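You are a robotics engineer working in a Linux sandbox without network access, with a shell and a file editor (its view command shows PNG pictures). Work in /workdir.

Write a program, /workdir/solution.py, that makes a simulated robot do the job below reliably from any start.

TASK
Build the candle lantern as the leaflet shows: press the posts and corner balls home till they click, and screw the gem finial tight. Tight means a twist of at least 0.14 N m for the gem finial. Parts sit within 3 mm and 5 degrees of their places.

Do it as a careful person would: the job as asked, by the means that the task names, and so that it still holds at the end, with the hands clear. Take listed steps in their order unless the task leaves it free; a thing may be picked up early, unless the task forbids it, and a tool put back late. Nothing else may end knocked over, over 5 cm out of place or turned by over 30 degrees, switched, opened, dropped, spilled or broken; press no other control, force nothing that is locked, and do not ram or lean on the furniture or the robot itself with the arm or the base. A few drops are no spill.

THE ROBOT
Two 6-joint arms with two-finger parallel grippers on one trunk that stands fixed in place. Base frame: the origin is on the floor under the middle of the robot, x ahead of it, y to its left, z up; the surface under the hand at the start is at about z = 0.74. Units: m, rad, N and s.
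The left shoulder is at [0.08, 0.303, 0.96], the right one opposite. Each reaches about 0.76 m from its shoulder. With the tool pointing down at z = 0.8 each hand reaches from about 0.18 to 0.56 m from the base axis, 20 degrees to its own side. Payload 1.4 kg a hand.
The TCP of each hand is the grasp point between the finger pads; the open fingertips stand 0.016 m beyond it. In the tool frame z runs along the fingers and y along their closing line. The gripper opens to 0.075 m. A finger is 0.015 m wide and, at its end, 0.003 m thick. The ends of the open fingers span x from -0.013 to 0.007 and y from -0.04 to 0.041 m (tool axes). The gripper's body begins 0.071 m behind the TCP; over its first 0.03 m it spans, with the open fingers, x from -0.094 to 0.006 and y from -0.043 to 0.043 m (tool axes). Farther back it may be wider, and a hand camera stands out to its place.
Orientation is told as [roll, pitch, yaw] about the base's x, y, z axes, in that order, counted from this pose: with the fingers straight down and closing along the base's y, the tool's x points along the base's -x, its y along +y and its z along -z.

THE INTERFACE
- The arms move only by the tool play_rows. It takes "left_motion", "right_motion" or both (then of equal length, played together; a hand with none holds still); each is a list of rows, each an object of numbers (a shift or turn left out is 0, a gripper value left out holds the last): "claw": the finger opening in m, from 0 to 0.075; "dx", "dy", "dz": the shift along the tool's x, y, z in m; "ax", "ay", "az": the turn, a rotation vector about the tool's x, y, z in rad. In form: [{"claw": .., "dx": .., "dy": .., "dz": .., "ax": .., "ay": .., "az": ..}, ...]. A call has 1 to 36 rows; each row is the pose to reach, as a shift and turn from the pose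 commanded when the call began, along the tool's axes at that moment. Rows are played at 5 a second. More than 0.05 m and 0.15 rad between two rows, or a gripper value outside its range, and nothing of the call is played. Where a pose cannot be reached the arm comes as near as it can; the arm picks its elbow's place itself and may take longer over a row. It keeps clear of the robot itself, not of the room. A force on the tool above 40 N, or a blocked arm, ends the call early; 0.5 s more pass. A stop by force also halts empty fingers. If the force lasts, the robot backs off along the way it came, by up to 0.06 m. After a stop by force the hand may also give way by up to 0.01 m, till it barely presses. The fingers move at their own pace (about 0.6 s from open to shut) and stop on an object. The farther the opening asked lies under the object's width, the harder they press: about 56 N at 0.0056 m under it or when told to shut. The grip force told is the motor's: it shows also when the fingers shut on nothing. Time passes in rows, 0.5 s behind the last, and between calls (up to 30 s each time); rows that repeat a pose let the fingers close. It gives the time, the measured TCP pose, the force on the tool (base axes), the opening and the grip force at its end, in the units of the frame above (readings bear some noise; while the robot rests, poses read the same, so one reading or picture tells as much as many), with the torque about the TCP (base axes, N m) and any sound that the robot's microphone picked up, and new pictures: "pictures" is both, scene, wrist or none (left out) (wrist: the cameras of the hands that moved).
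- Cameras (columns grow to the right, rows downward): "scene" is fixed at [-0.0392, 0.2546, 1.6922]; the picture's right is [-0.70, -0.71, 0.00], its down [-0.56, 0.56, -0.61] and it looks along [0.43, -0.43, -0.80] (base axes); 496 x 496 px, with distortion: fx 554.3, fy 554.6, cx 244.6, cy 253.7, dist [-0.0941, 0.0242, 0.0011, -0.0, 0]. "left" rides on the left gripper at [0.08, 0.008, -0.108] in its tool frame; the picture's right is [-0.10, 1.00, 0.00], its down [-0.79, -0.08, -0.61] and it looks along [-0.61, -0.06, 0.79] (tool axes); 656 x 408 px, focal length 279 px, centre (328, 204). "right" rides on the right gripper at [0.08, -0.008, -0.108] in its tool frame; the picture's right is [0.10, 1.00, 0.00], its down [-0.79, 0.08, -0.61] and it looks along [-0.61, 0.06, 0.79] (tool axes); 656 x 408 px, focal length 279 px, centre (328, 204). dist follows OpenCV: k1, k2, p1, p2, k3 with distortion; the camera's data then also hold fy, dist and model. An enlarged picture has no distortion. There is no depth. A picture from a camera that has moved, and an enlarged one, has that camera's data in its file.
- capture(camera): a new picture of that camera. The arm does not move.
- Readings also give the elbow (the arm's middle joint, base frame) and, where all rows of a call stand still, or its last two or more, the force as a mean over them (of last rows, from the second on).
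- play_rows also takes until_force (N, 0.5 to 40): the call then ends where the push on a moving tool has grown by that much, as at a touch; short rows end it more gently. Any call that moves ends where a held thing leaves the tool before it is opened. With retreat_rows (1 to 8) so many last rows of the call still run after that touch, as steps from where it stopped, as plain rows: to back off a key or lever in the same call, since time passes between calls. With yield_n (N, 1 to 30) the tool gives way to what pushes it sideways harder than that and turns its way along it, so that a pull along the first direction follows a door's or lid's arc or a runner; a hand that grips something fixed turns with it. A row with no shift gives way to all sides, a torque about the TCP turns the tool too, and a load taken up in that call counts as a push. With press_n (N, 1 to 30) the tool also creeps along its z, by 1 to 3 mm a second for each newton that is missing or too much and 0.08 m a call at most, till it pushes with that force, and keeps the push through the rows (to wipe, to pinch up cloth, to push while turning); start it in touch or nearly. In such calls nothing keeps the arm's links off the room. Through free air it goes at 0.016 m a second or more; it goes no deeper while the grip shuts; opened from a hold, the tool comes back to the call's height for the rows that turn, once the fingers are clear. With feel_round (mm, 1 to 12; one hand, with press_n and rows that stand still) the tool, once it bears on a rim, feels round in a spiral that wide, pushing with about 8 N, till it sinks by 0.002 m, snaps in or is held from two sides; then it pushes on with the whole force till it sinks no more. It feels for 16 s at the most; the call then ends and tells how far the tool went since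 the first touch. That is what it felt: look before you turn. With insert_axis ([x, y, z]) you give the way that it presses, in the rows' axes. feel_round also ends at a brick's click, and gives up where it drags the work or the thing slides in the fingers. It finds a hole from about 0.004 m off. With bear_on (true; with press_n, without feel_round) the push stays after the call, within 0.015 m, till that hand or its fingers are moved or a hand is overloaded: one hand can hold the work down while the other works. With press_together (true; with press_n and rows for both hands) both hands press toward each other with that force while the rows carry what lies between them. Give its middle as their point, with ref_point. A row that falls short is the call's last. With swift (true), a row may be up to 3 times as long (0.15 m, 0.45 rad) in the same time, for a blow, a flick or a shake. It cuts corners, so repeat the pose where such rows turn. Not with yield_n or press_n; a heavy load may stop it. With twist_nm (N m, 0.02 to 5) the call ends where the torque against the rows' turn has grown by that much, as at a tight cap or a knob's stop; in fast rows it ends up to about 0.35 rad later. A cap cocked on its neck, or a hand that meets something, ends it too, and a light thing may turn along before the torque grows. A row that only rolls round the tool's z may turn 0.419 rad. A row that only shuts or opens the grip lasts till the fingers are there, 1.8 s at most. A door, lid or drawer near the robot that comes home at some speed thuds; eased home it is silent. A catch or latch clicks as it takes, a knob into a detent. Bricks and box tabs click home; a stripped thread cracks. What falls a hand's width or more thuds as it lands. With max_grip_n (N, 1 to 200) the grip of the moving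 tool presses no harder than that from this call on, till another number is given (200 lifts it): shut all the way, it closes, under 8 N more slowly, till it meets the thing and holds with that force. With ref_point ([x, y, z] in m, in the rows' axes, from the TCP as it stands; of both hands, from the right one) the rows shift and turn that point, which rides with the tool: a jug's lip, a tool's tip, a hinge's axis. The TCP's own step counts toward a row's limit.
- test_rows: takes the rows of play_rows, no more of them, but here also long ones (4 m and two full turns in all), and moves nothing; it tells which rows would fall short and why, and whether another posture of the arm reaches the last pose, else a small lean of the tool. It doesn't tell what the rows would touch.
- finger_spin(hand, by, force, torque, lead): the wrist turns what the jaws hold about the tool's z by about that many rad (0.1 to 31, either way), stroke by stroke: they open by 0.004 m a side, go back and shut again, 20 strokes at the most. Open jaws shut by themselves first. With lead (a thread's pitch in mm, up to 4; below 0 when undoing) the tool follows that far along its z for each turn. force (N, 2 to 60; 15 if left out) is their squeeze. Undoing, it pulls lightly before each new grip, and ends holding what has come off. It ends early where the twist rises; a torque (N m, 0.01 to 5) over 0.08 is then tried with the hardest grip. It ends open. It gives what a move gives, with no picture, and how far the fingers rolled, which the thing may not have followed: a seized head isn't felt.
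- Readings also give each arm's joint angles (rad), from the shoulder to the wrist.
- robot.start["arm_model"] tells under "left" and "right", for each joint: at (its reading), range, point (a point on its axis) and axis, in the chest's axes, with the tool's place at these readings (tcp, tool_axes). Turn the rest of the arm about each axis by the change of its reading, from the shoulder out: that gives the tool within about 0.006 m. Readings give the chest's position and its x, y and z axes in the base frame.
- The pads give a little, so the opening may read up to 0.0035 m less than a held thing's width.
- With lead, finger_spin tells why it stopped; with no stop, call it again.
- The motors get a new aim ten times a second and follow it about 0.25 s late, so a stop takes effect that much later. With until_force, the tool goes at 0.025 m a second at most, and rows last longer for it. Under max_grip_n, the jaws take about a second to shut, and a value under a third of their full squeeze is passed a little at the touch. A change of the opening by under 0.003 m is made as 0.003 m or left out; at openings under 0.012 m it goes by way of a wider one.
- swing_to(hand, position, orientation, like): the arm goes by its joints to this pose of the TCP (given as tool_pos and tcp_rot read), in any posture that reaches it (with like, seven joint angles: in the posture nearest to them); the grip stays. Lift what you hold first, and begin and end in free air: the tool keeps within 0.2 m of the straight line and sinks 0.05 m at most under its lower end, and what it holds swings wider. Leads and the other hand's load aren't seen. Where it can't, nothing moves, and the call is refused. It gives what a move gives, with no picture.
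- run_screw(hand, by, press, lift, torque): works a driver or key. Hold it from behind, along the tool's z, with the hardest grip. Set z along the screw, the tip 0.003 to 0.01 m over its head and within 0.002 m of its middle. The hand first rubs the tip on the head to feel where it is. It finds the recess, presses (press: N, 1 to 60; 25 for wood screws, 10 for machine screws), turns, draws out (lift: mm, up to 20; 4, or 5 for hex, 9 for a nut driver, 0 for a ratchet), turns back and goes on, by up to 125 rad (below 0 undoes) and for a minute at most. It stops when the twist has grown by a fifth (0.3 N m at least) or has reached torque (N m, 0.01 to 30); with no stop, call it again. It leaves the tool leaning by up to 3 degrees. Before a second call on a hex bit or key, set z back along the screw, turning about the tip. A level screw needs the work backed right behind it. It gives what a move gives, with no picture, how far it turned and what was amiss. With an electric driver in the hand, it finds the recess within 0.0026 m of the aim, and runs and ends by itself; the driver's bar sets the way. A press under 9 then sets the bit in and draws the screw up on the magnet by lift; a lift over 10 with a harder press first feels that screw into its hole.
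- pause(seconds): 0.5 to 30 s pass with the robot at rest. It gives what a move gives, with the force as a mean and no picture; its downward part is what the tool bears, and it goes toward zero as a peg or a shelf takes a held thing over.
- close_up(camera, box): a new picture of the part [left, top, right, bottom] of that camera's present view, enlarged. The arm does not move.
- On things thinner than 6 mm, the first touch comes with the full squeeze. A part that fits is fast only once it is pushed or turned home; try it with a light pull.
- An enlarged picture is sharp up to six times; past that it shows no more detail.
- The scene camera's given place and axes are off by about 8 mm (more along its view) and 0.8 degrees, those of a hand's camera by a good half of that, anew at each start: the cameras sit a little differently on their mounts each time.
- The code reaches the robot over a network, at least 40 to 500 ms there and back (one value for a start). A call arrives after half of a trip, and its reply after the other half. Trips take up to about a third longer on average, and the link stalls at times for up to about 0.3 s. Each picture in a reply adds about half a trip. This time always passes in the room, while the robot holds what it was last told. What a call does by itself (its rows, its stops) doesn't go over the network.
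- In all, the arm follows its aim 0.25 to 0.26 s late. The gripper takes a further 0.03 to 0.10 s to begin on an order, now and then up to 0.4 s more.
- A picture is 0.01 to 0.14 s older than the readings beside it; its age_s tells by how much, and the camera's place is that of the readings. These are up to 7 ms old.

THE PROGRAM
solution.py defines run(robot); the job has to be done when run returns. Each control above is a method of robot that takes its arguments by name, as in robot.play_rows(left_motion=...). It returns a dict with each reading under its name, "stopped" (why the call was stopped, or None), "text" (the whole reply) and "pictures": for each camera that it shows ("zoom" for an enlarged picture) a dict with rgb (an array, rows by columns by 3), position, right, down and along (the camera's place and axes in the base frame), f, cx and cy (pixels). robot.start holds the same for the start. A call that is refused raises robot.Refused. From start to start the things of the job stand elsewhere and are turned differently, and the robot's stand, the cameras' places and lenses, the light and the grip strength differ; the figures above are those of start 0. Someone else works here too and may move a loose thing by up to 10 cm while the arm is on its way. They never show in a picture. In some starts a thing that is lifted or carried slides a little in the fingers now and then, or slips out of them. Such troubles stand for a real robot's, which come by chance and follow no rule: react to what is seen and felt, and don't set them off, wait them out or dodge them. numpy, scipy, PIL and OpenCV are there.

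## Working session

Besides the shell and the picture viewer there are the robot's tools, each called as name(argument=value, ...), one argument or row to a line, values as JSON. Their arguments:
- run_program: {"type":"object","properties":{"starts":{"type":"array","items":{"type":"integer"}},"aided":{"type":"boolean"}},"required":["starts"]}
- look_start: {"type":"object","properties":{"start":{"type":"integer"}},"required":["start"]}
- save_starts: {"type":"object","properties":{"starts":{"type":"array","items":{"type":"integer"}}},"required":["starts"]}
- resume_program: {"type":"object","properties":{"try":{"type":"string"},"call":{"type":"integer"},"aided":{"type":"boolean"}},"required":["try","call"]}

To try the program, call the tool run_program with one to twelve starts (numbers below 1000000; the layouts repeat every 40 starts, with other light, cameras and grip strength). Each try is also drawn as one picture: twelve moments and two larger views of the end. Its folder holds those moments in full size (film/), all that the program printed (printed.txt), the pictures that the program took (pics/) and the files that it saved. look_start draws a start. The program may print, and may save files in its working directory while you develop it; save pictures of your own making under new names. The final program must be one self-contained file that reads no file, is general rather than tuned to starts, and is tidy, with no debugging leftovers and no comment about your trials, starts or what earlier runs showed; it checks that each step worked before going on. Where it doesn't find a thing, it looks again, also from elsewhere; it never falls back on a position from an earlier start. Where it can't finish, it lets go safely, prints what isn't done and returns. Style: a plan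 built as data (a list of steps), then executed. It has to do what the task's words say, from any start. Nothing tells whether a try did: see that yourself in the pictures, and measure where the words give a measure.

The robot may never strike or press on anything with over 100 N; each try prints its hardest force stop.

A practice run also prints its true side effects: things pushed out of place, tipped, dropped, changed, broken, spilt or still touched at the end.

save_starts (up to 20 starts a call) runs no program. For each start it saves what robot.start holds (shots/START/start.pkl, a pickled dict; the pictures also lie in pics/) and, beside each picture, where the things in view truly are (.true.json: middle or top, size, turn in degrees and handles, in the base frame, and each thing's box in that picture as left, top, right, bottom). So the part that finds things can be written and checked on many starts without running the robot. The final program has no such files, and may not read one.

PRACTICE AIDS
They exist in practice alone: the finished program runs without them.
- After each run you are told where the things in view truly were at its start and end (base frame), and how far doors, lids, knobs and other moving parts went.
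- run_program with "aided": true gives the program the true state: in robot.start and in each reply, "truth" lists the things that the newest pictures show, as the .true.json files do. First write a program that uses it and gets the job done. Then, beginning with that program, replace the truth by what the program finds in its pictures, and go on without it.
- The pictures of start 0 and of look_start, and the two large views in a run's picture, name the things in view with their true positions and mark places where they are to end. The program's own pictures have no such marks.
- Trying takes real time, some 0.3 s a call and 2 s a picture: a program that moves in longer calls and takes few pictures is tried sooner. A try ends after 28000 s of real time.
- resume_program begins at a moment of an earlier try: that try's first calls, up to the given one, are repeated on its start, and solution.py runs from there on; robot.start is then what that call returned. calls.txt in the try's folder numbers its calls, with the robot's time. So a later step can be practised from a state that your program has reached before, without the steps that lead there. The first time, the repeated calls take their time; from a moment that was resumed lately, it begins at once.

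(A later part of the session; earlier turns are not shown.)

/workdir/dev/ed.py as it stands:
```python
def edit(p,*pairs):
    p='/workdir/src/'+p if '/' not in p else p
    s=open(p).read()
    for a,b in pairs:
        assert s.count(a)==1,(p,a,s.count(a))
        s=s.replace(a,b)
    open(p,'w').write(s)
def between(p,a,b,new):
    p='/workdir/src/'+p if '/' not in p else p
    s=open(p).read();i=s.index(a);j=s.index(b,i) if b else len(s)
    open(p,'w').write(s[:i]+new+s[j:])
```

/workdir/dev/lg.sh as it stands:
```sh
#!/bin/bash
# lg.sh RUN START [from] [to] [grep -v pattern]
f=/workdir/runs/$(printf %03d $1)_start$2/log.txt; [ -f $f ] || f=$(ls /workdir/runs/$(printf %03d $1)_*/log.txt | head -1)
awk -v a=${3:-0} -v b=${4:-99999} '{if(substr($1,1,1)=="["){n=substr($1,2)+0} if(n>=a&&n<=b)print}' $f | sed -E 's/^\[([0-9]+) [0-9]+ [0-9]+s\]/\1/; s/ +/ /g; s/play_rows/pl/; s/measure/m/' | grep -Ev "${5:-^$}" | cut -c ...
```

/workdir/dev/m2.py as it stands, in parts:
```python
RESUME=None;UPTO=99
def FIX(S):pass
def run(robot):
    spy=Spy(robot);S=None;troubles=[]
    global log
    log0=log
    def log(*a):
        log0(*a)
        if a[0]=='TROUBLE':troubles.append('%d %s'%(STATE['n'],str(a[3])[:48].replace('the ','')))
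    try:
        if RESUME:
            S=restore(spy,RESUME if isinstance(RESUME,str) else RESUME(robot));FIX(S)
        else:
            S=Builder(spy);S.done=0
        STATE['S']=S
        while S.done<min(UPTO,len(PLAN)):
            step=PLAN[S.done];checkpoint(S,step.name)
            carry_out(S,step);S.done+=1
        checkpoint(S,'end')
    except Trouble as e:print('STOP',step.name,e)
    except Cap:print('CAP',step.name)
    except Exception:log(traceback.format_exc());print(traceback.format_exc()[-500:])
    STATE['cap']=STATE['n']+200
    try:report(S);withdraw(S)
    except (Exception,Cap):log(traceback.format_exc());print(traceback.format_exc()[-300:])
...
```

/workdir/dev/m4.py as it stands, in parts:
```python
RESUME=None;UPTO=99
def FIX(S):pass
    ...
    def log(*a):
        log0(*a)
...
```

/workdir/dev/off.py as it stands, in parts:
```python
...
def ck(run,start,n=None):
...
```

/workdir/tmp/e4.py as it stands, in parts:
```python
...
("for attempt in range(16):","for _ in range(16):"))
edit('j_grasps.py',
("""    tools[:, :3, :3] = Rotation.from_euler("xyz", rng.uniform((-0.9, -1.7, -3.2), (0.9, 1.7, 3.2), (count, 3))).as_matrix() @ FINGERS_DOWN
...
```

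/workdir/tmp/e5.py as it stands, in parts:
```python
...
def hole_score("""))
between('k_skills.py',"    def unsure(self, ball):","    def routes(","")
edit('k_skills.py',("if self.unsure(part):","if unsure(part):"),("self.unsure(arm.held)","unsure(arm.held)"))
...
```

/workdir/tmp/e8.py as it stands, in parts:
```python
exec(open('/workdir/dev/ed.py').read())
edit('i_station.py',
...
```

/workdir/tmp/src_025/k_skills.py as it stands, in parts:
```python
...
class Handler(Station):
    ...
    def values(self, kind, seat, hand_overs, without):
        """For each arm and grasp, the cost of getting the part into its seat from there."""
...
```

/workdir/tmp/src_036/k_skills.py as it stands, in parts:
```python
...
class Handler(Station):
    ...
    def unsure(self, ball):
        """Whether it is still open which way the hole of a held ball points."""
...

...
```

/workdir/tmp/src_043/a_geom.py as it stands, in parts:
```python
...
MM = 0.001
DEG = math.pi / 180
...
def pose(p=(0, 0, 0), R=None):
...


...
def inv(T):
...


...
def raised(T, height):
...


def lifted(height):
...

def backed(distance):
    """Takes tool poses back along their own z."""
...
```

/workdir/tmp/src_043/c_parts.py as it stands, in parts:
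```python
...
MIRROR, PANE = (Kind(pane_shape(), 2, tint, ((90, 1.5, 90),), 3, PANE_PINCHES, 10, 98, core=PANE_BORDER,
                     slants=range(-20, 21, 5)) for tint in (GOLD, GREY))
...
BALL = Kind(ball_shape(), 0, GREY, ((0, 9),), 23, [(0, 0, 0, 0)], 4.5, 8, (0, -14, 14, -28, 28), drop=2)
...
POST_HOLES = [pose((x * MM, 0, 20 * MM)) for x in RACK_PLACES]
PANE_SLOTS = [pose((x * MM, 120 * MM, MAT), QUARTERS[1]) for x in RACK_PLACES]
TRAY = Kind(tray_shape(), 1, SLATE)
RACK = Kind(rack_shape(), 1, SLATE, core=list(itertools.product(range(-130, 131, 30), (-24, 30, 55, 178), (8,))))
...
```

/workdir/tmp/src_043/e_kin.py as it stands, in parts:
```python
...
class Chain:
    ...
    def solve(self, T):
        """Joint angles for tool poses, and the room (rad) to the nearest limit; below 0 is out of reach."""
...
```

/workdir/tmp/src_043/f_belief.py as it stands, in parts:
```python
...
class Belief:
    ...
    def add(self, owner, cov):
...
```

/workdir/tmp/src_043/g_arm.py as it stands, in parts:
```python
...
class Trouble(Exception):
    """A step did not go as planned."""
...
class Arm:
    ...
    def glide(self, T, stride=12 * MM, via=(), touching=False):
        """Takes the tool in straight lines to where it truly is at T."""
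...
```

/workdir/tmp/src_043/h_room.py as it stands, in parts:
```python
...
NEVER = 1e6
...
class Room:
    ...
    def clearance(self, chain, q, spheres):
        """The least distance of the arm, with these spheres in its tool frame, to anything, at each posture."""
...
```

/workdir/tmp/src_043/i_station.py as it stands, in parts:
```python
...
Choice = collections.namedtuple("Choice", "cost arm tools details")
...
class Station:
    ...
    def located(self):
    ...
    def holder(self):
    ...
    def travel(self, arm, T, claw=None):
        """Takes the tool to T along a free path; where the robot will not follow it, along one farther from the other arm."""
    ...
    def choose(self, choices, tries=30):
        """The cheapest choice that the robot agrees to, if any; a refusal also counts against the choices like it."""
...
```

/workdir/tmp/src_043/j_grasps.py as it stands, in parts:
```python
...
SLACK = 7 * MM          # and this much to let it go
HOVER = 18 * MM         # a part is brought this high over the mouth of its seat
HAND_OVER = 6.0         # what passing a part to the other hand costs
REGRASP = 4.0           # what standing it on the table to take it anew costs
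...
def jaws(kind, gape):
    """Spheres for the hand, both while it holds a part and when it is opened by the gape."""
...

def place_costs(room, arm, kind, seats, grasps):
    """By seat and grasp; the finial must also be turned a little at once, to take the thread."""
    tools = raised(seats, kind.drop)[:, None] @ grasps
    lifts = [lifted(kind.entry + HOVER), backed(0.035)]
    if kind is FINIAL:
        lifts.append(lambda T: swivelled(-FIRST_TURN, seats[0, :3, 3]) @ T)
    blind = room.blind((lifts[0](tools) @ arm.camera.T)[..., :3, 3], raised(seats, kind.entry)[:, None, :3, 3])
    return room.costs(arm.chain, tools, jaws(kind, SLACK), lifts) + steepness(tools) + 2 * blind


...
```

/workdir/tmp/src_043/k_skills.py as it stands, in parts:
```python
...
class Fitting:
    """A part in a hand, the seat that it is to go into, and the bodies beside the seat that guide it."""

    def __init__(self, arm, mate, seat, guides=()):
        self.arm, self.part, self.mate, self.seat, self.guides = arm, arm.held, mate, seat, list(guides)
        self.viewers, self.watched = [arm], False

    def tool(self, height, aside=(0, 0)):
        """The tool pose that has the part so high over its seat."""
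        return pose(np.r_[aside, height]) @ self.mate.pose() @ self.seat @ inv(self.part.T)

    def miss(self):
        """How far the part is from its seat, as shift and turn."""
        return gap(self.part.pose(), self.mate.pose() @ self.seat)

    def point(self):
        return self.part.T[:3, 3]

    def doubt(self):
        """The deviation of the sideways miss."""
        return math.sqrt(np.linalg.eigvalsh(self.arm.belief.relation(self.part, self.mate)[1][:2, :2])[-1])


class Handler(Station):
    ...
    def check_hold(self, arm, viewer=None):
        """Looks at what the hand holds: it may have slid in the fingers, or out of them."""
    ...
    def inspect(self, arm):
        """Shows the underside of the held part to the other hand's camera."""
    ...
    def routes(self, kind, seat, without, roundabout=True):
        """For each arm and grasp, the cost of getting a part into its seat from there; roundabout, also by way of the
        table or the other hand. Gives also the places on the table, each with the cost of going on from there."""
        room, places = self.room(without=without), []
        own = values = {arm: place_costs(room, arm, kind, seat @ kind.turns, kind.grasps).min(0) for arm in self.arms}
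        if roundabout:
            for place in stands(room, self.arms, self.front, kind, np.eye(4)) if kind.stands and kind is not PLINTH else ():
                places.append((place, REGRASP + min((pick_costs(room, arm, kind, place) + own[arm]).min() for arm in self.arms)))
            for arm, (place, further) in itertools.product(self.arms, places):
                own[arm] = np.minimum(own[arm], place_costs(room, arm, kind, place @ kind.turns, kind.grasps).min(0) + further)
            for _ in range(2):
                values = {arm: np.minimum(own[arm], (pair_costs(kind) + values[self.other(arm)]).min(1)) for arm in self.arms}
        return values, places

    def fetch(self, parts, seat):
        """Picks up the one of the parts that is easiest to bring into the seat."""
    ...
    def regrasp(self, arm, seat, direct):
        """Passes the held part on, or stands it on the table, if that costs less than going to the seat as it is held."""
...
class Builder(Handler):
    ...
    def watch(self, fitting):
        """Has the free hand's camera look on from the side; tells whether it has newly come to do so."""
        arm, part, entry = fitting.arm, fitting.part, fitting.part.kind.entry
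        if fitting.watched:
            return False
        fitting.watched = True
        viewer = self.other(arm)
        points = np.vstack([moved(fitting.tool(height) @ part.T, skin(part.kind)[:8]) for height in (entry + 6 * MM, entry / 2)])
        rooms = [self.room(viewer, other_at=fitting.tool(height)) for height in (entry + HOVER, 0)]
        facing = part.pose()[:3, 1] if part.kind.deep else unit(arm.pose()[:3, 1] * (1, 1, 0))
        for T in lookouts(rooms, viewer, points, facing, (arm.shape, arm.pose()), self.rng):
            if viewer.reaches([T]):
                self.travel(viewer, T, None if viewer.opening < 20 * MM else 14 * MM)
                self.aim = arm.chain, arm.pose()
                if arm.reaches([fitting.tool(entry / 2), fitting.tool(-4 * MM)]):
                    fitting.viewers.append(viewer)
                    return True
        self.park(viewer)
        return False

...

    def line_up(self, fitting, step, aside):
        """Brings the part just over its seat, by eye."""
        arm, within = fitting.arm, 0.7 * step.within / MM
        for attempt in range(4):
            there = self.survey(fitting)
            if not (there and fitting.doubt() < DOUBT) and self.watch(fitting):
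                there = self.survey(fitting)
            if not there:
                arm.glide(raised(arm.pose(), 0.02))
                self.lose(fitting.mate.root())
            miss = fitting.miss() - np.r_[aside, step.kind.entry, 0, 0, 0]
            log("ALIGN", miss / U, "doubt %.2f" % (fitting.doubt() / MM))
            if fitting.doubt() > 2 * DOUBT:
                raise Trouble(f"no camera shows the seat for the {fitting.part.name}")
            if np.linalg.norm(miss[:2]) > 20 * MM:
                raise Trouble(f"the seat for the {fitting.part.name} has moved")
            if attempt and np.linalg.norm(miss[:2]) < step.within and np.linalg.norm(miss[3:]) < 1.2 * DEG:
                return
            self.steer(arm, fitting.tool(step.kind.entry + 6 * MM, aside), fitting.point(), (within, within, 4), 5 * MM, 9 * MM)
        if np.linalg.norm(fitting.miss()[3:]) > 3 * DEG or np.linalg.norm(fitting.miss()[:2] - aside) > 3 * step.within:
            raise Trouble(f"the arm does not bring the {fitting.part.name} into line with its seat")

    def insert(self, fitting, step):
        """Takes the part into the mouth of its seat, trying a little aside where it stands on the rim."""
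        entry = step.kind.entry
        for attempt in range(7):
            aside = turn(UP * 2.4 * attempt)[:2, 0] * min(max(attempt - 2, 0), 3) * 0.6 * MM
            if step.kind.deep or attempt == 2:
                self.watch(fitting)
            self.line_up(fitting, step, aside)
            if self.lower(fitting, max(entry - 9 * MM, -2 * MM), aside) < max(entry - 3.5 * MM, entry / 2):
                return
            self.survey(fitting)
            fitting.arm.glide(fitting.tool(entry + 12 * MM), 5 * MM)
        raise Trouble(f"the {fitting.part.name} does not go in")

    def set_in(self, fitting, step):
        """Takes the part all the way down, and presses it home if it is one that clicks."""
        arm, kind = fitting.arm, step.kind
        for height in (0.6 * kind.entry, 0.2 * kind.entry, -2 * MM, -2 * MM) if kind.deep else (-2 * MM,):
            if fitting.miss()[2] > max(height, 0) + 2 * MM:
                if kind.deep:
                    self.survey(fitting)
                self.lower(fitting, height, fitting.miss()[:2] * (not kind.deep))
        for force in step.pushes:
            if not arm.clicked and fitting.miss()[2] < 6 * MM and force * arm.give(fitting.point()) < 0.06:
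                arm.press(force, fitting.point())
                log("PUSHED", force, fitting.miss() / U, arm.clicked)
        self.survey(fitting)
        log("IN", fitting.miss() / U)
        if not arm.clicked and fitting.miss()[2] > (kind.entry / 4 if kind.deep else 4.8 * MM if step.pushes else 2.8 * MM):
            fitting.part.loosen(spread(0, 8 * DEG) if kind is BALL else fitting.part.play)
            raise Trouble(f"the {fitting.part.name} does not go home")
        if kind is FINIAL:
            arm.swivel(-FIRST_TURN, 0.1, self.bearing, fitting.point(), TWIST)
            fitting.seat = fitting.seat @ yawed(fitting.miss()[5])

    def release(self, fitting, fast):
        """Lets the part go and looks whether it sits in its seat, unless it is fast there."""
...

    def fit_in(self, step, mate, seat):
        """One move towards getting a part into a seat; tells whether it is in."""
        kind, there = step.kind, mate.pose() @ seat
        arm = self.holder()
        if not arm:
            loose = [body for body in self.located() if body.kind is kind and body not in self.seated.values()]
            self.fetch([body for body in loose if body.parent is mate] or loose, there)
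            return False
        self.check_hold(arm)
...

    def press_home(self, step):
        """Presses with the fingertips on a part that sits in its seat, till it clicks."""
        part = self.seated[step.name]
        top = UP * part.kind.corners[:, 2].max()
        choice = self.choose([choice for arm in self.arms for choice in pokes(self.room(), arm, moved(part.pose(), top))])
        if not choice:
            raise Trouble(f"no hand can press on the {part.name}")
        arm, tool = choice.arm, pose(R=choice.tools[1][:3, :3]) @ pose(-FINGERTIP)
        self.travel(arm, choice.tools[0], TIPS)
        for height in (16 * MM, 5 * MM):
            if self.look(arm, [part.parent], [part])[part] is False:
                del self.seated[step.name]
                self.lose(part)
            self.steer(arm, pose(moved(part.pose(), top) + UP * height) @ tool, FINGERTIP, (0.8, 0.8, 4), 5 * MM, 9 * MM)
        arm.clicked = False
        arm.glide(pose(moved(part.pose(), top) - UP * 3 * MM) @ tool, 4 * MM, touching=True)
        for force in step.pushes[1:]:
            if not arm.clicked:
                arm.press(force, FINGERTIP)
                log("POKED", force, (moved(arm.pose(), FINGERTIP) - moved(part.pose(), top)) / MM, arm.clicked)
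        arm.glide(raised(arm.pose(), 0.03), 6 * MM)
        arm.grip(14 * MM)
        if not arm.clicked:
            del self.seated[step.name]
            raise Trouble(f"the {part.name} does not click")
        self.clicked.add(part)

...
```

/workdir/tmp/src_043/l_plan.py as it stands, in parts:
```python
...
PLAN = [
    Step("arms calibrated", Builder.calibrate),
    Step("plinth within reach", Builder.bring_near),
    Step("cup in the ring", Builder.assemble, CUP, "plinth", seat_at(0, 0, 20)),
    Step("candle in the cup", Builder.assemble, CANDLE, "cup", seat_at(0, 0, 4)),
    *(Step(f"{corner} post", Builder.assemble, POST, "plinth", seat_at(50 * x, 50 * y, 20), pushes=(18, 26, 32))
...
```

```bash
cd /workdir; cat > tmp/u1.py <<'E'
exec(open('/workdir/dev/off.py').read())
S=ck(43,92,604)
arm=S.arms[1];kind=PANE
step=PLAN[S.done];print(step.name)
there=S.plinth.pose()@step.seat
pane=S.bodies['pane 3']
room=S.room(without=[pane])
c=place_costs(room,arm,kind,there@kind.turns,kind.grasps)
ok=np.argwhere(c<NEVER)
for k,g in ok:
    G=kind.grasps[g];T=there@kind.turns[k]@G
    q,r=arm.chain.solve(T[None]);r2=[arm.chain.solve(l(T[None]))[1][0] for l in (lifted(kind.entry+HOVER),backed(0.035))]
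    print(k,g,np.round(G[:3,3]*1e3,1),'tilt %.0f'%(math.acos(-T[2,2])/DEG),'cost %.2f'%c[k,g],'room %.3f'%r[0],np.round(r2,3),'free %.1f'%(1e3*room.clearance(arm.chain,q,jaws(kind,SLACK))[0]),np.round(q[0],2))
E
python tmp/u1.py; W=150 dev/lg.sh 43 92 0 140 'pl |FRONT' | grep -i ball | head -30
```

```text
front lattice pane
1 18 [-5.1  0.  89.7] tilt 36 cost 2.42 room 0.335 [0.1  0.38] free 11.0 [-1.    0.86  1.19  0.53  0.3   0.44]
1 19 [-5.8  0.  88.5] tilt 48 cost 2.37 room 0.450 [0.37 0.48] free 6.0 [-0.97  0.74  1.52  0.13  0.4   0.4 ]
1 78 [ 8.9  0.  79.7] tilt 36 cost 3.51 room 0.283 [0.06 0.34] free 11.0 [-1.02  0.93  1.11  0.54  0.29  0.43]
1 79 [ 8.2  0.  78.5] tilt 48 cost 2.53 room 0.435 [0.33 0.46] free 4.6 [-0.98  0.8   1.45  0.13  0.39  0.39]
1 139 [20.2  0.  88.5] tilt 48 cost 2.80 room 0.423 [0.26 0.45] free 3.5 [-1.    0.82  1.37  0.19  0.39  0.38]
1 140 [19.8  0.  87.3] tilt 60 cost 3.75 room 0.453 [0.45 0.49] free 2.9 [-0.97  0.77  1.63 -0.23  0.48  0.31]
20 examine ball 1 sup 0.92 seen 0.94 col 1.00 [ 0.44 -0.41 0.76] tilt 11/0
21 examine ball 2 sup 0.88 seen 0.94 col 1.00 [ 0.46 -0.48 0.76] tilt 8/0
22 examine ball 3 sup 0.86 seen 0.90 col 1.00 [ 0.44 -0.54 0.76] tilt 8/0
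27 examine ball 4 sup 0.29 seen 0.93 col 1.00 [0.3 0.08 0.75] tilt 0/0
31 examine ball 4 sup 0.47 seen 0.86 col 0.87 [0.15 0.67 0.76] tilt 3/0
```

```bash
cd /workdir; sed -n 1,95p src/c_parts.py; cat src/g_arm.py
```

```text
# ---------------------------------------------------------------------------
# The kit (mm; each part's z is up as it sits in the lantern)
# ---------------------------------------------------------------------------

TABLE = 0.74
MAT = 8 * MM
CORNERS = np.array([(1, 1), (-1, 1), (-1, -1), (1, -1)])
QUARTERS = [turn(UP * k * math.pi / 2) for k in range(4)]
RACK_PITCH = 68
RACK_PLACES = (np.arange(4) - 1.5) * RACK_PITCH
X, Y, Z = np.eye(3)


def plinth_shape():
    s = Shape().lathe([(66, 2, 0), (70, 7, 0.5), (66, 11, 0), (66, 20, 1), (0, 20, 0)], 4, ribs=0)
    s.lathe([(66, 20, 0), (31.9, 20, 0.2), (31.9, 25.5, 0.6), (27.1, 25.5, 0.6), (27.1, 20, 0)], ribs=0)
    for corner in CORNERS:
        s.lathe([(9, 20, 0), (5.3, 20, 2), (5.3, 10, 0)], 4, 50 * corner, ribs=0, dark=1)
    return s.block([(66, 0), (66, 20)], 4).block([(70, 0), (70, 9)], 4).block([(31.9, 20), (31.9, 25.5)])


def cup_shape():
    s = Shape().lathe([(24.5, 0, 0), (26, 1.5, 0.7), (26, 24, 1), (21.1, 24, 1), (19.7, 22, 0.4), (19.7, 4, 0)])
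    return s.block([(26, 0), (26, 24)])


def candle_shape():
    s = Shape().lathe([(17.3, 0, 0), (19, 1.7, 1), (19, 46.5, 1), (0, 46.5, 0)])
    s.lathe([(2, 48, 0), (4.3, 53.5, 0), (0.7, 67, 0)])
    return s.block([(19, 0), (19, 46)]).block([(3.5, 46), (0.5, 67)], 4)


def post_shape():
    s = Shape()
    for R in QUARTERS:
        s.line(R @ (9, 9, 0), R @ (9, 9, 100), R @ X, R @ Y)
        for out, side in (R.T[:2], R.T[1::-1]):
            foot, flare, mouth = 9 * out + 2 * side, 9 * out + 2 * side + 96 * Z, 9 * out + 3.5 * side + 100 * Z
            s.line(foot, flare, out, -side, 0.7).line(flare, mouth, out, Z / 2 - side)
            s.line(mouth, 9 * (out + side) + 100 * Z, out, Z, 2).line(mouth, 3.5 * (out + side) + 100 * Z, Z, Z / 2 - side, 2)
            s.line(foot, 9 * (out + side), out, -Z, 2)
        s.solid(np.vstack([box_corners((2, 9), (2, 9), (0, 96)), box_corners((3.5, 9), (3.5, 9), (100,))]) @ R.T)
    s.lathe([(9, 100, 0), (3.9, 100, 1), (3.9, 105, 0), (2.2, 106.7, 1), (0, 106.7, 0)])
    s.block([(3.9, 100), (3.9, 105), (2.2, 107)])
    s.lathe([(0, -10, 0), (3.5, -10, 1), (5, -8.5, 1), (5, 0, 0)], 4)
    return s.block([(3.5, -10), (5, -8.5), (5, 0)], 4).block([(4, 0), (4, 100)], 4)


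def pane_shape():
    s = Shape(3).box((-44, 44), (-1.5, 1.5), (0, 98), 1, 1, 1)
    window = np.array([(-36, 0, 8), (36, 0, 8), (36, 0, 90), (-36, 0, 90)])
    for face, (a, b) in itertools.product((Y, -Y), zip(window, np.roll(window, -1, 0))):
        s.line(a + 1.5 * face, b + 1.5 * face, face, face + 0.01 * (49 * Z - (a + b) / 2), 0.5)
    return s


def frame_shape():
    s = Shape().lathe([(37, 14.3, 0), (37, 0, 0.3), (64, 0, 0.5), (64, 14.3, 1), (37, 14.3, 1), (37, 0, 0)], 4, ribs=0.5)
    for corner, R in zip(CORNERS, QUARTERS):
        s.lathe([(9, 14.3, 0), (2.9, 14.3, 1), (2.9, 20.3, 0), (2, 21.5, 1), (0, 21.5, 0)], 0, 53 * corner)
        s.solid(box_corners((37, 64), (-64, 64), (0, 14)) @ R.T).block([(2.9, 14), (2.9, 21.7)], 4, 53 * corner)
    return s


def ball_shape():
    s = Shape(1).lathe([(3.2, 0, 0), (3.2, -7, 0.5), (4.2, -8, 1), (8.26, -8, 1), (11.5, -2, 0)], ribs=0)
    s.spheres.append((11.5 * MM, -8 * MM))
    return s.block([(8.26, -8), (11, -3), (11, 3), (8, 8), (3, 11)])


def roof_shape():
    s = Shape().lathe([(0, 0, 0), (40, 0, 0.5), (40, 4, 1), (15, 22, 0.7), (15, 38, 1), (0, 38, 0)], 4)
    s.lathe([(9, 38, 0), (2.4, 38, 1), (2.4, 46, 0), (1.8, 47, 0.5), (0, 47, 0)]).block([(2.2, 38), (2.2, 47)], 4)
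    return s.block([(40, 0), (40, 4), (15, 22)], 4).block([(15, 22), (15, 38)], 4).block([(36, -6), (36, 0)], 4)


def finial_shape():
    profile = [(8.4, 0), (13, 5), (13, 16), (7.5, 24.1)]
    s = Shape(1.5).lathe([(4, 0, 0)] + [(*p, 1) for p in profile] + [(0, 24.1, 0)], 8)
    return s.lathe([(3.3, 3, 0), (3.3, 0.1, 1.5), (3.8, 0, 0.7), (7, 0, 0)], 8, ribs=0, dark=-1).block(profile, 8)


def rack_shape():
    """The tray of the walls; its origin is on the table, in the middle of the row of posts."""
    s = Shape(6).box((-142, 149), (-29, 188), (0, 8), ribs=0).box((149, 155), (-29, 187), (0, 35), 0.3, 0, 0.3)
    s.box((-123.5, 123.5), (-15, 15), (8, 20), 0.7)
    for x, side in itertools.product(RACK_PLACES, (1, -1)):
        s.box((x + 2.2 * side, x + 10 * side)[::side], (75, 164), (8, 24.5), 0.5, 0.1)
    return s


def tray_shape():
    return Shape(6).box((-145, 145), (-128.5, 128.5), (0, 8), ribs=0).box((145, 151), (-128.5, 128.5), (0, 32), 0.3, 0, 0.3)


# ---------------------------------------------------------------------------
# An arm: its readings, its true pose as far as it is known, and its motions
# ---------------------------------------------------------------------------

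ROW_KEYS = ("dx", "dy", "dz", "ax", "ay", "az")
WIDEST = 75 * MM
LIGHT_GRIP, FULL_GRIP = 10, 200
LINK_MASSES = (1.2, 0.8, 0.45, 0.4, 0.4)
STIFFNESS = np.array([80, 80, 80, 10, 10, 10])   # of the joints, N m per rad
WOBBLE = 0.0025
# Mean and deviation of the errors between readings and truth.
JOINT_ERRORS = np.vstack([
    [(0, WOBBLE)] * 6,                                                # what the terms below leave over
    [(0, 0.03)] * 6,                                                  # zero offsets
    [(0, 0), (0.004, 0.002), (0.004, 0.002), (0.014, 0.006), (0.014, 0.006), (0, 0)],  # give under weight
    [(0, 0), (0.002, 0.003), (0.002, 0.003), (0.002, 0.003), (0.002, 0.003), (0, 0)],  # play
    [(0, 0.005)] * 12])                                               # eccentricity
FRAME_ERRORS = np.vstack([
    [(0, 0.003)] * 3, [(0, 0.008), (-0.014, 0.008), (0, 0.008)],      # the arm's foot
    [(0, 0.002)] * 3, [(0, 0.001)] * 3])                              # link lengths, hand


class Trouble(Exception):
    """A step did not go as planned."""


def last_short_row(reply):
    """The number of the last row that the arm fell short of, or would; 0 if there is none."""
    rows = re.search(r"(?:fall short|the arm can): rows? ([\d, ]+)", reply["text"])
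    return max(map(int, re.findall(r"\d+", rows[1]))) if rows else 0


class Camera(Body):
    def __init__(self, arm):
        super().__init__(arm.belief, name=arm.name)
        first = arm.robot.start["pictures"][arm.name]
        self.lens, self.level = Lens(first), np.percentile(np.mean(first["rgb"], 2), 75)
        self.mount = inv(read_pose(arm.robot.start, arm.name)) @ self.lens.read_pose
        self.put(arm, self.mount, spread(4 * MM, 0.45 * DEG))

    def covers(self, tools, points, border=30):
        """Whether each point shows beside the fingers, for each tool pose."""
        views = np.linalg.inv(tools @ self.T)
        spots = points @ views[:, :3, :3].transpose(0, 2, 1) + views[:, None, :3, 3]
        across, down, ahead = np.moveaxis(spots, -1, 0)
        return self.lens.shows(spots, border) & (down < np.maximum(-0.16 * ahead, 1.1 * np.abs(across) - 0.3 * ahead))

    def shoot(self, points=None, most=6.0):
        """A picture, enlarged around points of the room if any are given."""
        zoom, robot = 1, self.parent.robot
        if points is not None:
            pixels = self.lens.project(moved(inv(self.pose()), points))
            size = np.array([self.lens.width, self.lens.height])
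            low, high = np.clip(pixels.min(0), 0, size), np.clip(pixels.max(0), 0, size)
            zoom = min(most, (size / (high - low + 16)).min())
        if zoom > 1.1:
            corner = np.clip((low + high - size / zoom) / 2, 0, size - size / zoom)
            data = robot.close_up(camera=self.name, box=np.r_[corner, corner + size / zoom].tolist())["pictures"]["zoom"]
        else:
            data = robot.capture(camera=self.name)["pictures"][self.name]
        picture = Picture(data, self.level)
        self.parent.sense(picture.read_pose @ inv(self.mount))
        return picture


class Arm:
    kind = None

    def __init__(self, robot, belief, name, reply):
        self.robot, self.belief, self.name = robot, belief, name
        self.chain = Chain(robot.start["arm_model"][name], np.array(robot.start["chest position"]))
        errors = np.vstack([JOINT_ERRORS, FRAME_ERRORS])
        self.errors, self.slot = errors[:, 0], belief.add(self, np.diag(errors[:, 1] ** 2))
        self.read = self.rest = read_pose(reply, name)
        self.q, self.known = self.chain.solve(self.read)[0], None
        self.camera = Camera(self)
        self.held, self.clicked = None, False
        self.hear(reply)

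    @property
    def shape(self):
        return hand_shape(max(0, round(self.opening / MM * 10)))

    def truly(self, q):
        """The true tool pose at joint readings q, and its Jacobian by the errors."""
        points, axes, T = self.chain.frames(q)
        centres = np.vstack([(points[1:4] + points[2:5]) / 2, points[4] + np.outer([0.03, 0.09], T[:3, 2])])
        moments = np.cross(centres[None] - points[:, None], -9.81 * UP) * np.array(LINK_MASSES)[:, None]
        load = (np.triu(np.einsum("jki,ji->jk", moments, axes), -1)).sum(1)
        terms = np.hstack([np.diag(t) for t in (np.ones(6), np.ones(6), load, np.tanh(load / 0.1), np.sin(q), np.cos(q))])
        points, axes, T = self.chain.frames(q + terms @ self.errors[:len(JOINT_ERRORS)])
        shifts = np.hstack([unit(points[2:5] - points[1:4]).T, T[:3, :3]])
        frame = np.hstack([carry(pose(self.chain.base), T), np.vstack([shifts, 0 * shifts])])
        joints = np.vstack([np.cross(axes, T[:3, 3] - points).T, axes.T])
        return nudged(T, frame @ self.errors[len(JOINT_ERRORS):]), np.hstack([joints @ terms, frame])

    def pose(self):
        self.known = self.known or self.truly(self.q)
        return self.known[0]

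    def jacobian(self):
        self.pose()
        J = self.belief.jacobian()
        J[:, self.slot] = self.known[1]
        return J

    def absorb(self, step):
        self.errors, self.known = self.errors + step, None

    def joints_for(self, T):
        """The joint readings at which the tool truly is at T, and their room to the limits."""
        read = T
        for _ in range(3):
            q = self.chain.solve(read)[0]
            read = nudged(self.chain.tool(q), gap(T, self.truly(q)[0]))
        return self.chain.solve(read)

    def posture(self):
        """The joint angles that a flawless arm would have with its tool where this one's truly is."""
        return self.chain.solve(self.pose())[0]

    def spheres(self, claw=None):
        """Spheres in the tool frame that cover the hand and its load."""
        spheres = hand_spheres(round((self.opening if claw is None else claw) / MM))
        load = moved(self.held.T, skin(self.held.kind)) if self.held else np.zeros((0, 3))
        return np.vstack([spheres, np.c_[load, np.zeros(len(load))]])

    def obstacle(self, T):
        """For the tool at T: the hand's shape with its load, its pose, and spheres along the arm."""
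        joints = self.chain.frames(self.chain.solve(T)[0])[0]
        limbs = np.vstack([np.linspace(a, b, 7) for a, b in zip(joints[1:4], joints[2:5])])
        hull = Shape().add(hand_hull(round(self.opening / MM)), np.eye(4))
        return hull.add(self.held.shape, self.held.T) if self.held else hull, T, limbs

    def sense(self, read):
        q = self.chain.solve(read)[0]
        way = np.linalg.norm(q - self.q)
        keep = math.exp(-way / 0.35 - 0.08 * min(1, way / 0.01))
        wobble = slice(self.slot.start, self.slot.start + 6)
        self.belief.restate(wobble, keep * np.eye(len(self.belief.cov))[wobble], np.eye(6) * (1 - keep ** 2) * WOBBLE ** 2)
        self.errors[:6] *= keep
        self.read, self.q, self.known = read, q, None

    def hear(self, reply):
        self.sense(read_pose(reply, self.name))
        self.opening, self.reply = reply[self.name + "_opening"], reply
        self.force = np.array(reply[self.name + "_force"])
        self.clicked |= bool(re.search("snap|click", str(reply.get("heard"))))
        return reply

    def rows(self, reads, claw=None):
        rows, vector = [], np.zeros(3)
        for read in reads:
            step = inv(self.rest) @ read
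            short = turn_of(step[:3, :3])
            vector = min(short, short - 2 * math.pi * unit(short), key=lambda way: np.linalg.norm(way - vector))
            rows.append(dict(zip(ROW_KEYS, np.r_[step[:3, 3], vector].tolist())))
            if claw is not None:
                rows[-1]["claw"] = float(np.clip(claw, 0, WIDEST))
        return rows

    def play(self, reads, claw=None, touching=False, **options):
        """Plays poses, given as they would be read, until a call is stopped or falls short. Rows count from rest, the pose
        that the arm takes when nothing holds it back; so in free air each call makes up for the error of the one before."""
        reads = [T for start, end in itertools.pairwise([self.rest, *reads]) for T in between(start, end, 0.045, 0.14)]
        for first in range(0, len(reads), 36):
            batch = reads[first:first + 36]
            reply = self.hear(self.robot.play_rows(**{self.name + "_motion": self.rows(batch, claw)}, **options))
            short = last_short_row(reply)
            aimed = [self.rest, *batch][max(short - 2, 0) if short else -1]
            self.rest = aimed if touching and not reply["stopped"] else self.read
            if short and touching: log("REST", gap(self.rest, self.read) / U)  #dev
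            if reply["stopped"] or short:
                return reply["stopped"]

    def reaches(self, poses):
        """Whether the robot agrees to take the tool to these poses, as far as its own body goes."""
        joints = [self.joints_for(T)[0] for T in poses]
        way = np.linspace(self.q, joints[0], 3 + int(np.abs(joints[0] - self.q).max() / 0.35))[1:-1]
        rows = self.rows(self.chain.tool(np.vstack([way, joints])))
        return last_short_row(self.robot.test_rows(**{self.name + "_motion": rows})) <= len(way)

    def swing(self, corners, claw=None, pace=1.0):
        """Goes through joint postures, easing in and out."""
        corners = np.vstack([self.q, corners])
        fine = np.vstack([np.linspace(a, b, 40) for a, b in zip(corners, corners[1:])])
        reads = self.chain.tool(fine)
        shifts = np.linalg.norm(np.diff(reads[:, :3, 3], axis=0), axis=1) / 0.036
        turns = Rotation.from_matrix(reads[1:, :3, :3] @ reads[:-1, :3, :3].transpose(0, 2, 1)).magnitude() / 0.125
        way = np.r_[0, np.cumsum(np.maximum(shifts, turns) / pace)]
        speeds = np.r_[0.5, np.ones(max(0, math.ceil(way[-1] - 1.25))), 0.5, 0.25]
        marks = np.cumsum(speeds) / speeds.sum() * way[-1]
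        return self.play(self.chain.tool(np.array([np.interp(marks, way, joint) for joint in fine.T]).T), claw)

    def glide(self, T, stride=12 * MM, via=(), touching=False):
        """Takes the tool in straight lines to where it truly is at T."""
        way = [on for start, end in itertools.pairwise([self.pose(), *via, T]) for on in between(start, end, stride, 0.1)]
        return self.play(self.chain.tool(np.array([self.joints_for(on)[0] for on in way])), touching=touching)

    def grip(self, claw, force=FULL_GRIP):
        return self.play([self.rest] * 2, claw, touching=True, max_grip_n=force)

    def bearing(self, q, force, point):
        """The pose to command so that the tool, kept at posture q, pushes straight down at one of its own points."""
        tool = self.chain.tool(q)
        lever = carry(tool, tool @ pose(point))[:3] @ self.chain.jacobian(q)
        return self.chain.tool(q - force * lever[2] / STIFFNESS)

    def give(self, point):
        """How far one of the tool's own points yields upwards, in m per N."""
        return moved(self.read, point)[2] - moved(self.bearing(self.q, 1.0, point), point)[2]

    def press(self, force, point):
        """Pushes straight down and eases off again."""
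        shares = np.r_[np.linspace(0.15, 1, 7), 1, 1, 0.7, 0.4, 0.15, 0.05]
        self.play([self.bearing(self.q, force * share, point) for share in shares], touching=True)
        if last_short_row(self.reply):
            self.play([self.read], touching=True)

    def swivel(self, angle, stride, force, point, twist):
        """Turns about the vertical through one of the tool's own points while pushing down on it. Tells whether the
        twist was reached, and how far the tool turned."""
        start, count = self.pose(), math.ceil(abs(angle) / stride)
        tools = [swivelled(angle * (k + 1) / count, moved(start, point)) @ start for k in range(count)]
        stopped = self.play([self.bearing(self.joints_for(T)[0], force, point) for T in tools], touching=True, twist_nm=twist)
        turned = angle / 2 + yaw_of(yawed(-angle / 2) @ self.pose() @ inv(start))
        if not stopped:
            self.play([self.read])
        return "torque" in (stopped or ""), turned
```

```bash
cd /workdir; cat dev/ed.py; sed -n 1,100p src/f_belief.py | grep -n "class\|kind\|def " ; cat > tmp/e1.py <<'E'
exec(open('/workdir/dev/ed.py').read())
edit('c_parts.py',
("PANE_SLOTS = [","SLOT_DEPTH = 17 * MM\nPANE_SLOTS = ["))
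edit('j_grasps.py',
('''def place_costs(room, arm, kind, seats, grasps):
    """By seat and grasp; the finial must also be turned a little at once, to take the thread."""
    tools = raised(seats, kind.drop)[:, None] @ grasps
    lifts = [lifted(kind.entry + HOVER), backed(0.035)]
''','''def place_costs(room, arm, kind, seats, grasps, entry=None):
    """By seat and grasp; the finial must also be turned a little at once, to take the thread."""
    tools, entry = raised(seats, kind.drop)[:, None] @ grasps, entry or kind.entry
    lifts = [lifted(entry + HOVER), backed(0.035)]
'''),
("raised(seats, kind.entry)[:, None, :3, 3])","raised(seats, entry)[:, None, :3, 3])"),
("HAND_OVER = 6.0 ","SPARE = 4 * MM          # and a grasp is chosen so that it could be brought this much higher\nHAND_OVER = 6.0 "))
edit('k_skills.py',
('''    """A part in a hand, the seat that it is to go into, and the bodies beside the seat that guide it."""

    def __init__(self, arm, mate, seat, guides=()):
        self.arm, self.part, self.mate, self.seat, self.guides = arm, arm.held, mate, seat, list(guides)
        self.viewers, self.watched = [arm], False
''','''    """A part in a hand and the seat that it is to go into; the bodies beside the seat that guide it, how well it must
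    be lined up, and the forces to try for pressing it home."""

    def __init__(self, arm, mate, seat, guides=(), within=MM, pushes=()):
        self.arm, self.part, self.mate, self.seat = arm, arm.held, mate, seat
        self.guides, self.within, self.pushes = guides, within, pushes
        self.entry = SLOT_DEPTH if mate.kind is RACK else self.part.kind.entry
        self.viewers, self.watched = [arm], False
'''),
('''        own = values = {arm: place_costs(room, arm, kind, seat @ kind.turns, kind.grasps).min(0) for arm in self.arms}
''','''        own = values = {arm: place_costs(room, arm, kind, seat @ kind.turns, kind.grasps, kind.entry + SPARE).min(0)
                        for arm in self.arms}
'''),
("arm, part, entry = fitting.arm, fitting.part, fitting.part.kind.entry","arm, part, entry = fitting.arm, fitting.part, fitting.entry"),
('''    def line_up(self, fitting, step, aside):''','''    def line_up(self, fitting, aside):'''),
("0.7 * step.within / MM","0.7 * fitting.within / MM"),
("np.r_[aside, step.kind.entry, 0, 0, 0]","np.r_[aside, fitting.entry, 0, 0, 0]"),
("np.linalg.norm(miss[:2]) < step.within","np.linalg.norm(miss[:2]) < fitting.within"),
("fitting.tool(step.kind.entry + 6 * MM, aside)","fitting.tool(fitting.entry + 6 * MM, aside)"),
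("> 3 * step.within:","> 3 * fitting.within:"),
("def insert(self, fitting, step):","def insert(self, fitting):"),
("        entry = step.kind.entry\n","        entry = fitting.entry\n"),
("if step.kind.deep or attempt == 2:","if fitting.guides and fitting.part.kind.deep or attempt == 2:"),
("self.line_up(fitting, step, aside)","self.line_up(fitting, aside)"),
("def set_in(self, fitting, step):","def set_in(self, fitting):"),
("        arm, kind = fitting.arm, step.kind\n","        arm, kind, entry = fitting.arm, fitting.part.kind, fitting.entry\n"),
("(0.6 * kind.entry, 0.2 * kind.entry, -2 * MM, -2 * MM)","(0.6 * entry, 0.2 * entry, -2 * MM, -2 * MM)"),
("        for force in step.pushes:\n","        for force in fitting.pushes:\n"),
("(kind.entry / 4 if kind.deep else 4.8 * MM if step.pushes else 2.8 * MM)","(entry / 4 if kind.deep else 4.8 * MM if fitting.pushes else 2.8 * MM)"),
)
between('k_skills.py',"    def fit_in(self, step, mate, seat):","    def press_home(self, step):",'''    def ways_in(self, arm, mate, seats, *details):
        """Choices for bringing the held part into one of the seats, turned in any way that fits."""
        kind = arm.held.kind
        fittings = [Fitting(arm, mate, seat @ T, *details) for seat in seats for T in kind.turns]
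        places, entry = mate.pose() @ np.array([fitting.seat for fitting in fittings]), fittings[0].entry
        costs = place_costs(self.room(), arm, kind, places, inv(arm.held.T)[None], entry)[:, 0]
        log("PLACE costs", np.sort(costs)[:3])
        return [Choice(cost, arm, [fitting.tool(entry + HOVER), fitting.tool(0)], fitting) for cost, fitting in zip(costs, fittings)]

    def place(self, choice):
        """Brings the held part into its seat in the chosen way, and lets it go."""
        arm, fitting = choice.arm, choice.details
        self.travel(arm, choice.tools[0])
        arm.clicked = False
        try:
            self.insert(fitting)
            self.set_in(fitting)
        except (Trouble, self.robot.Refused):
            if not (arm.held and arm.clicked):
                arm.glide(raised(arm.pose(), max(0, choice.tools[0][2, 3] - arm.pose()[2, 3])), 6 * MM)
                raise
        if arm.clicked:
            self.clicked.add(fitting.part)
        self.release(fitting, fitting.part in self.clicked or fitting.part.kind.deep and fitting.miss()[2] < 5 * MM)

    def put_down(self, arm, choices=None):
        """A pane does not stand by itself: it goes back into a free slot of the rack, a near one if it can."""
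        if arm.held.kind.deep and self.rack.parent:
            taken = [body.T[:3, 3] for body in self.located() if body.parent is self.rack]
            slots = [slot for slot in PANE_SLOTS if all(np.linalg.norm(slot[:3, 3] - at) > 0.02 for at in taken)]
            choice = self.choose([way._replace(cost=way.cost + 40 * way.details.seat[0, 3] + 5)
                                  for way in self.ways_in(arm, self.rack, slots)])
            if choice:
                return self.place(choice)
        super().put_down(arm, choices)

    def fit_in(self, step, mate, seat):
        """One move towards getting a part into a seat; tells whether it is in."""
        kind, there = step.kind, mate.pose() @ seat
        arm = self.holder()
        if not arm:
            loose = [body for body in self.located() if body.kind is kind and body not in self.seated.values()]
            self.fetch([body for body in loose if body.parent is mate] or loose, there)
            return False
        self.check_hold(arm)
        guides = [body for body in self.located() if body.parent is mate and body.kind is step.guide
                  and np.linalg.norm((body.T - seat)[:2, 3]) < 0.08]
        part, ways = arm.held, self.ways_in(arm, mate, [seat], guides, step.within, step.pushes)
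        direct = min(way.cost for way in ways)
        if direct > REGRASP + 3 and self.regrasp(arm, there, direct):
            return False
        if kind is BALL and unsure(part):
            self.inspect(arm)
            log("INSPECT", arm.held.T[:3, 2])
            return False
        choice = self.choose(ways)
        if not choice:
            self.regrasp(arm, there, NEVER)
            raise Trouble(f"the {part.name} cannot be brought to its seat as it was held")
        self.place(choice)
        self.seated[step.name] = part
        return True

''')
E
python tmp/e1.py; grep -n "class Belief" -A14 src/f_belief.py; grep -n "step\.\(kind\|within\|pushes\)" src/k_skills.py
```

```text
def edit(p,*pairs):
    p='/workdir/src/'+p if '/' not in p else p
    s=open(p).read()
    for a,b in pairs:
        assert s.count(a)==1,(p,a,s.count(a))
        s=s.replace(a,b)
    open(p,'w').write(s)
def between(p,a,b,new):
    p='/workdir/src/'+p if '/' not in p else p
    s=open(p).read();i=s.index(a);j=s.index(b,i) if b else len(s)
    open(p,'w').write(s[:i]+new+s[j:])
7:def carry(A, B):
14:def both(T):
19:class Belief:
22:    def __init__(self):
25:    def pose(self):
28:    def jacobian(self):
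31:    def add(self, owner, cov):
36:    def restate(self, slot, rows, noise):
42:    def update(self, H, info, pull):
51:    def relation(self, body, frame):
57:class Body:
60:    def __init__(self, belief, kind=None, name=""):
61:        self.belief, self.kind, self.name = belief, kind, name
66:    def shape(self):
67:        return self.kind.shape
69:    def pose(self):
72:    def line(self):
76:    def root(self):
79:    def jacobian(self):
85:    def absorb(self, step):
88:    def put(self, parent, T, cov, play=None):
93:    def loosen(self, cov):
96:    def expect(self, frame, T, deviations):
19:class Belief:
20-    """Also serves as the room's frame, the parent of all that stands by itself."""
21-
22-    def __init__(self):
23-        self.cov, self.owners = np.zeros((0, 0)), []
24-
25-    def pose(self):
26-        return np.eye(4)
27-
28-    def jacobian(self):
29-        return np.zeros((6, len(self.cov)))
30-
31-    def add(self, owner, cov):
32-        self.owners.append(owner)
33-        self.cov = block_diag(self.cov, cov)
424:        kind, there = step.kind, mate.pose() @ seat
433:        part, ways = arm.held, self.ways_in(arm, mate, [seat], guides, step.within, step.pushes)
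465:        for force in step.pushes[1:]:
480:        elif step.pushes:
482:        return step.name in self.seated and (not step.pushes or self.seated[step.name] in self.clicked)
```

```bash
cd /workdir; sed -n 66,80p src/f_belief.py; cat > tmp/e2.py <<'E'
exec(open('/workdir/dev/ed.py').read())
edit('f_belief.py',('''stands by itself."""

''','''stands by itself."""
    kind = None

'''))
E
python tmp/e2.py
sed 's#^RESUME=None;UPTO=99#RESUME="/workdir/runs/043_start92/ck0604.pkl";UPTO=12;SPARE=0#' dev/m2.py > dev/m4.py; dev/build.sh m4; tail -3 solution.py | cut -c1-100
```

```text
    def shape(self):
        return self.kind.shape

    def pose(self):
        return self.parent.pose() @ self.T

    def line(self):
        """The body and all those that it rests in."""
        return [self] + (self.parent.line() if isinstance(self.parent, Body) else [])

    def root(self):
        return self.line()[-1]

    def jacobian(self):
        outer = self.parent.pose()
2699 solution.py
    try:report(S);withdraw(S)
    except (Exception,Cap):log(traceback.format_exc());print(traceback.format_exc()[-300:])
    print('calls',STATE['n'],'done',S.done,'; '.join(troubles)[:400])
```

resume_program(
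  try="043_start92",
  call=604,
)

```text
start 92: the program ran to its end; ended at 789 s after 90 calls; force stops 0; side effects: none; picture: runs/044_start92/film.png
truly, at the start (base frame, m): lantern plinth middle [0.508, -0.144, 0.753], turned 27.0 degrees; mirror pane middle [0.385, 0.129, 0.797], turned -91.0 degrees; lattice pane middle [0.453, 0.128, 0.797], turned -91.0 degrees; lattice pane middle [0.521, 0.127, 0.797], turned -91.0 degrees; lattice pane middle [0.589, 0.126, 0.797], turned -91.0 degrees; candle cup middle [0.422, -0.301, 0.76], turned 172.0 degrees; battery candle middle [0.373, -0.413, 0.781], turned 53.0 degrees; top frame middle [0.553, -0.375, 0.759], turned -90.0 degrees; lantern roof middle [0.58, -0.624, 0.766], turned -114.0 degrees; grooved post middle [0.385, 0.009, 0.808], turned -91.0 degrees; grooved post middle [0.453, 0.008, 0.808], turned -91.0 degrees; grooved post middle [0.521, 0.007, 0.808], turned -91.0 degrees; grooved post middle [0.589, 0.006, 0.808], turned -91.0 degrees; gem finial middle [0.327, -0.551, 0.753], turned 79.0 degrees; corner ball middle [0.435, -0.534, 0.758], turned 43.0 degrees; corner ball middle [0.453, -0.48, 0.758], turned -90.0 degrees
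truly, at the end (base frame, m): lantern plinth middle [0.379, -0.182, 0.753], turned 2.0 degrees; mirror pane middle [0.429, -0.181, 0.809], turned -88.0 degrees; lattice pane middle [0.378, -0.132, 0.809], turned -178.0 degrees; lattice pane middle [0.381, -0.232, 0.809], turned -178.0 degrees; lattice pane middle [0.329, -0.184, 0.809], turned -88.0 degrees; candle cup middle [0.378, -0.182, 0.772], turned -171.0 degrees; battery candle middle [0.377, -0.181, 0.797], turned -55.0 degrees; top frame middle [0.553, -0.375, 0.759], turned -90.0 degrees; lantern roof middle [0.58, -0.624, 0.766], turned -114.0 degrees; grooved post middle [0.427, -0.131, 0.808], turned -179.0 degrees; grooved post middle [0.43, -0.231, 0.808], turned -88.0 degrees; grooved post middle [0.327, -0.134, 0.808], turned 2.0 degrees; grooved post middle [0.33, -0.234, 0.808], turned 2.0 degrees; gem finial middle [0.327, -0.551, 0.753], turned 79.0 degrees; corner ball middle [0.435, -0.534, 0.758], turned 43.0 degrees; corner ball middle [0.453, -0.48, 0.758], turned -90.0 degrees
calls 694 done 12
```

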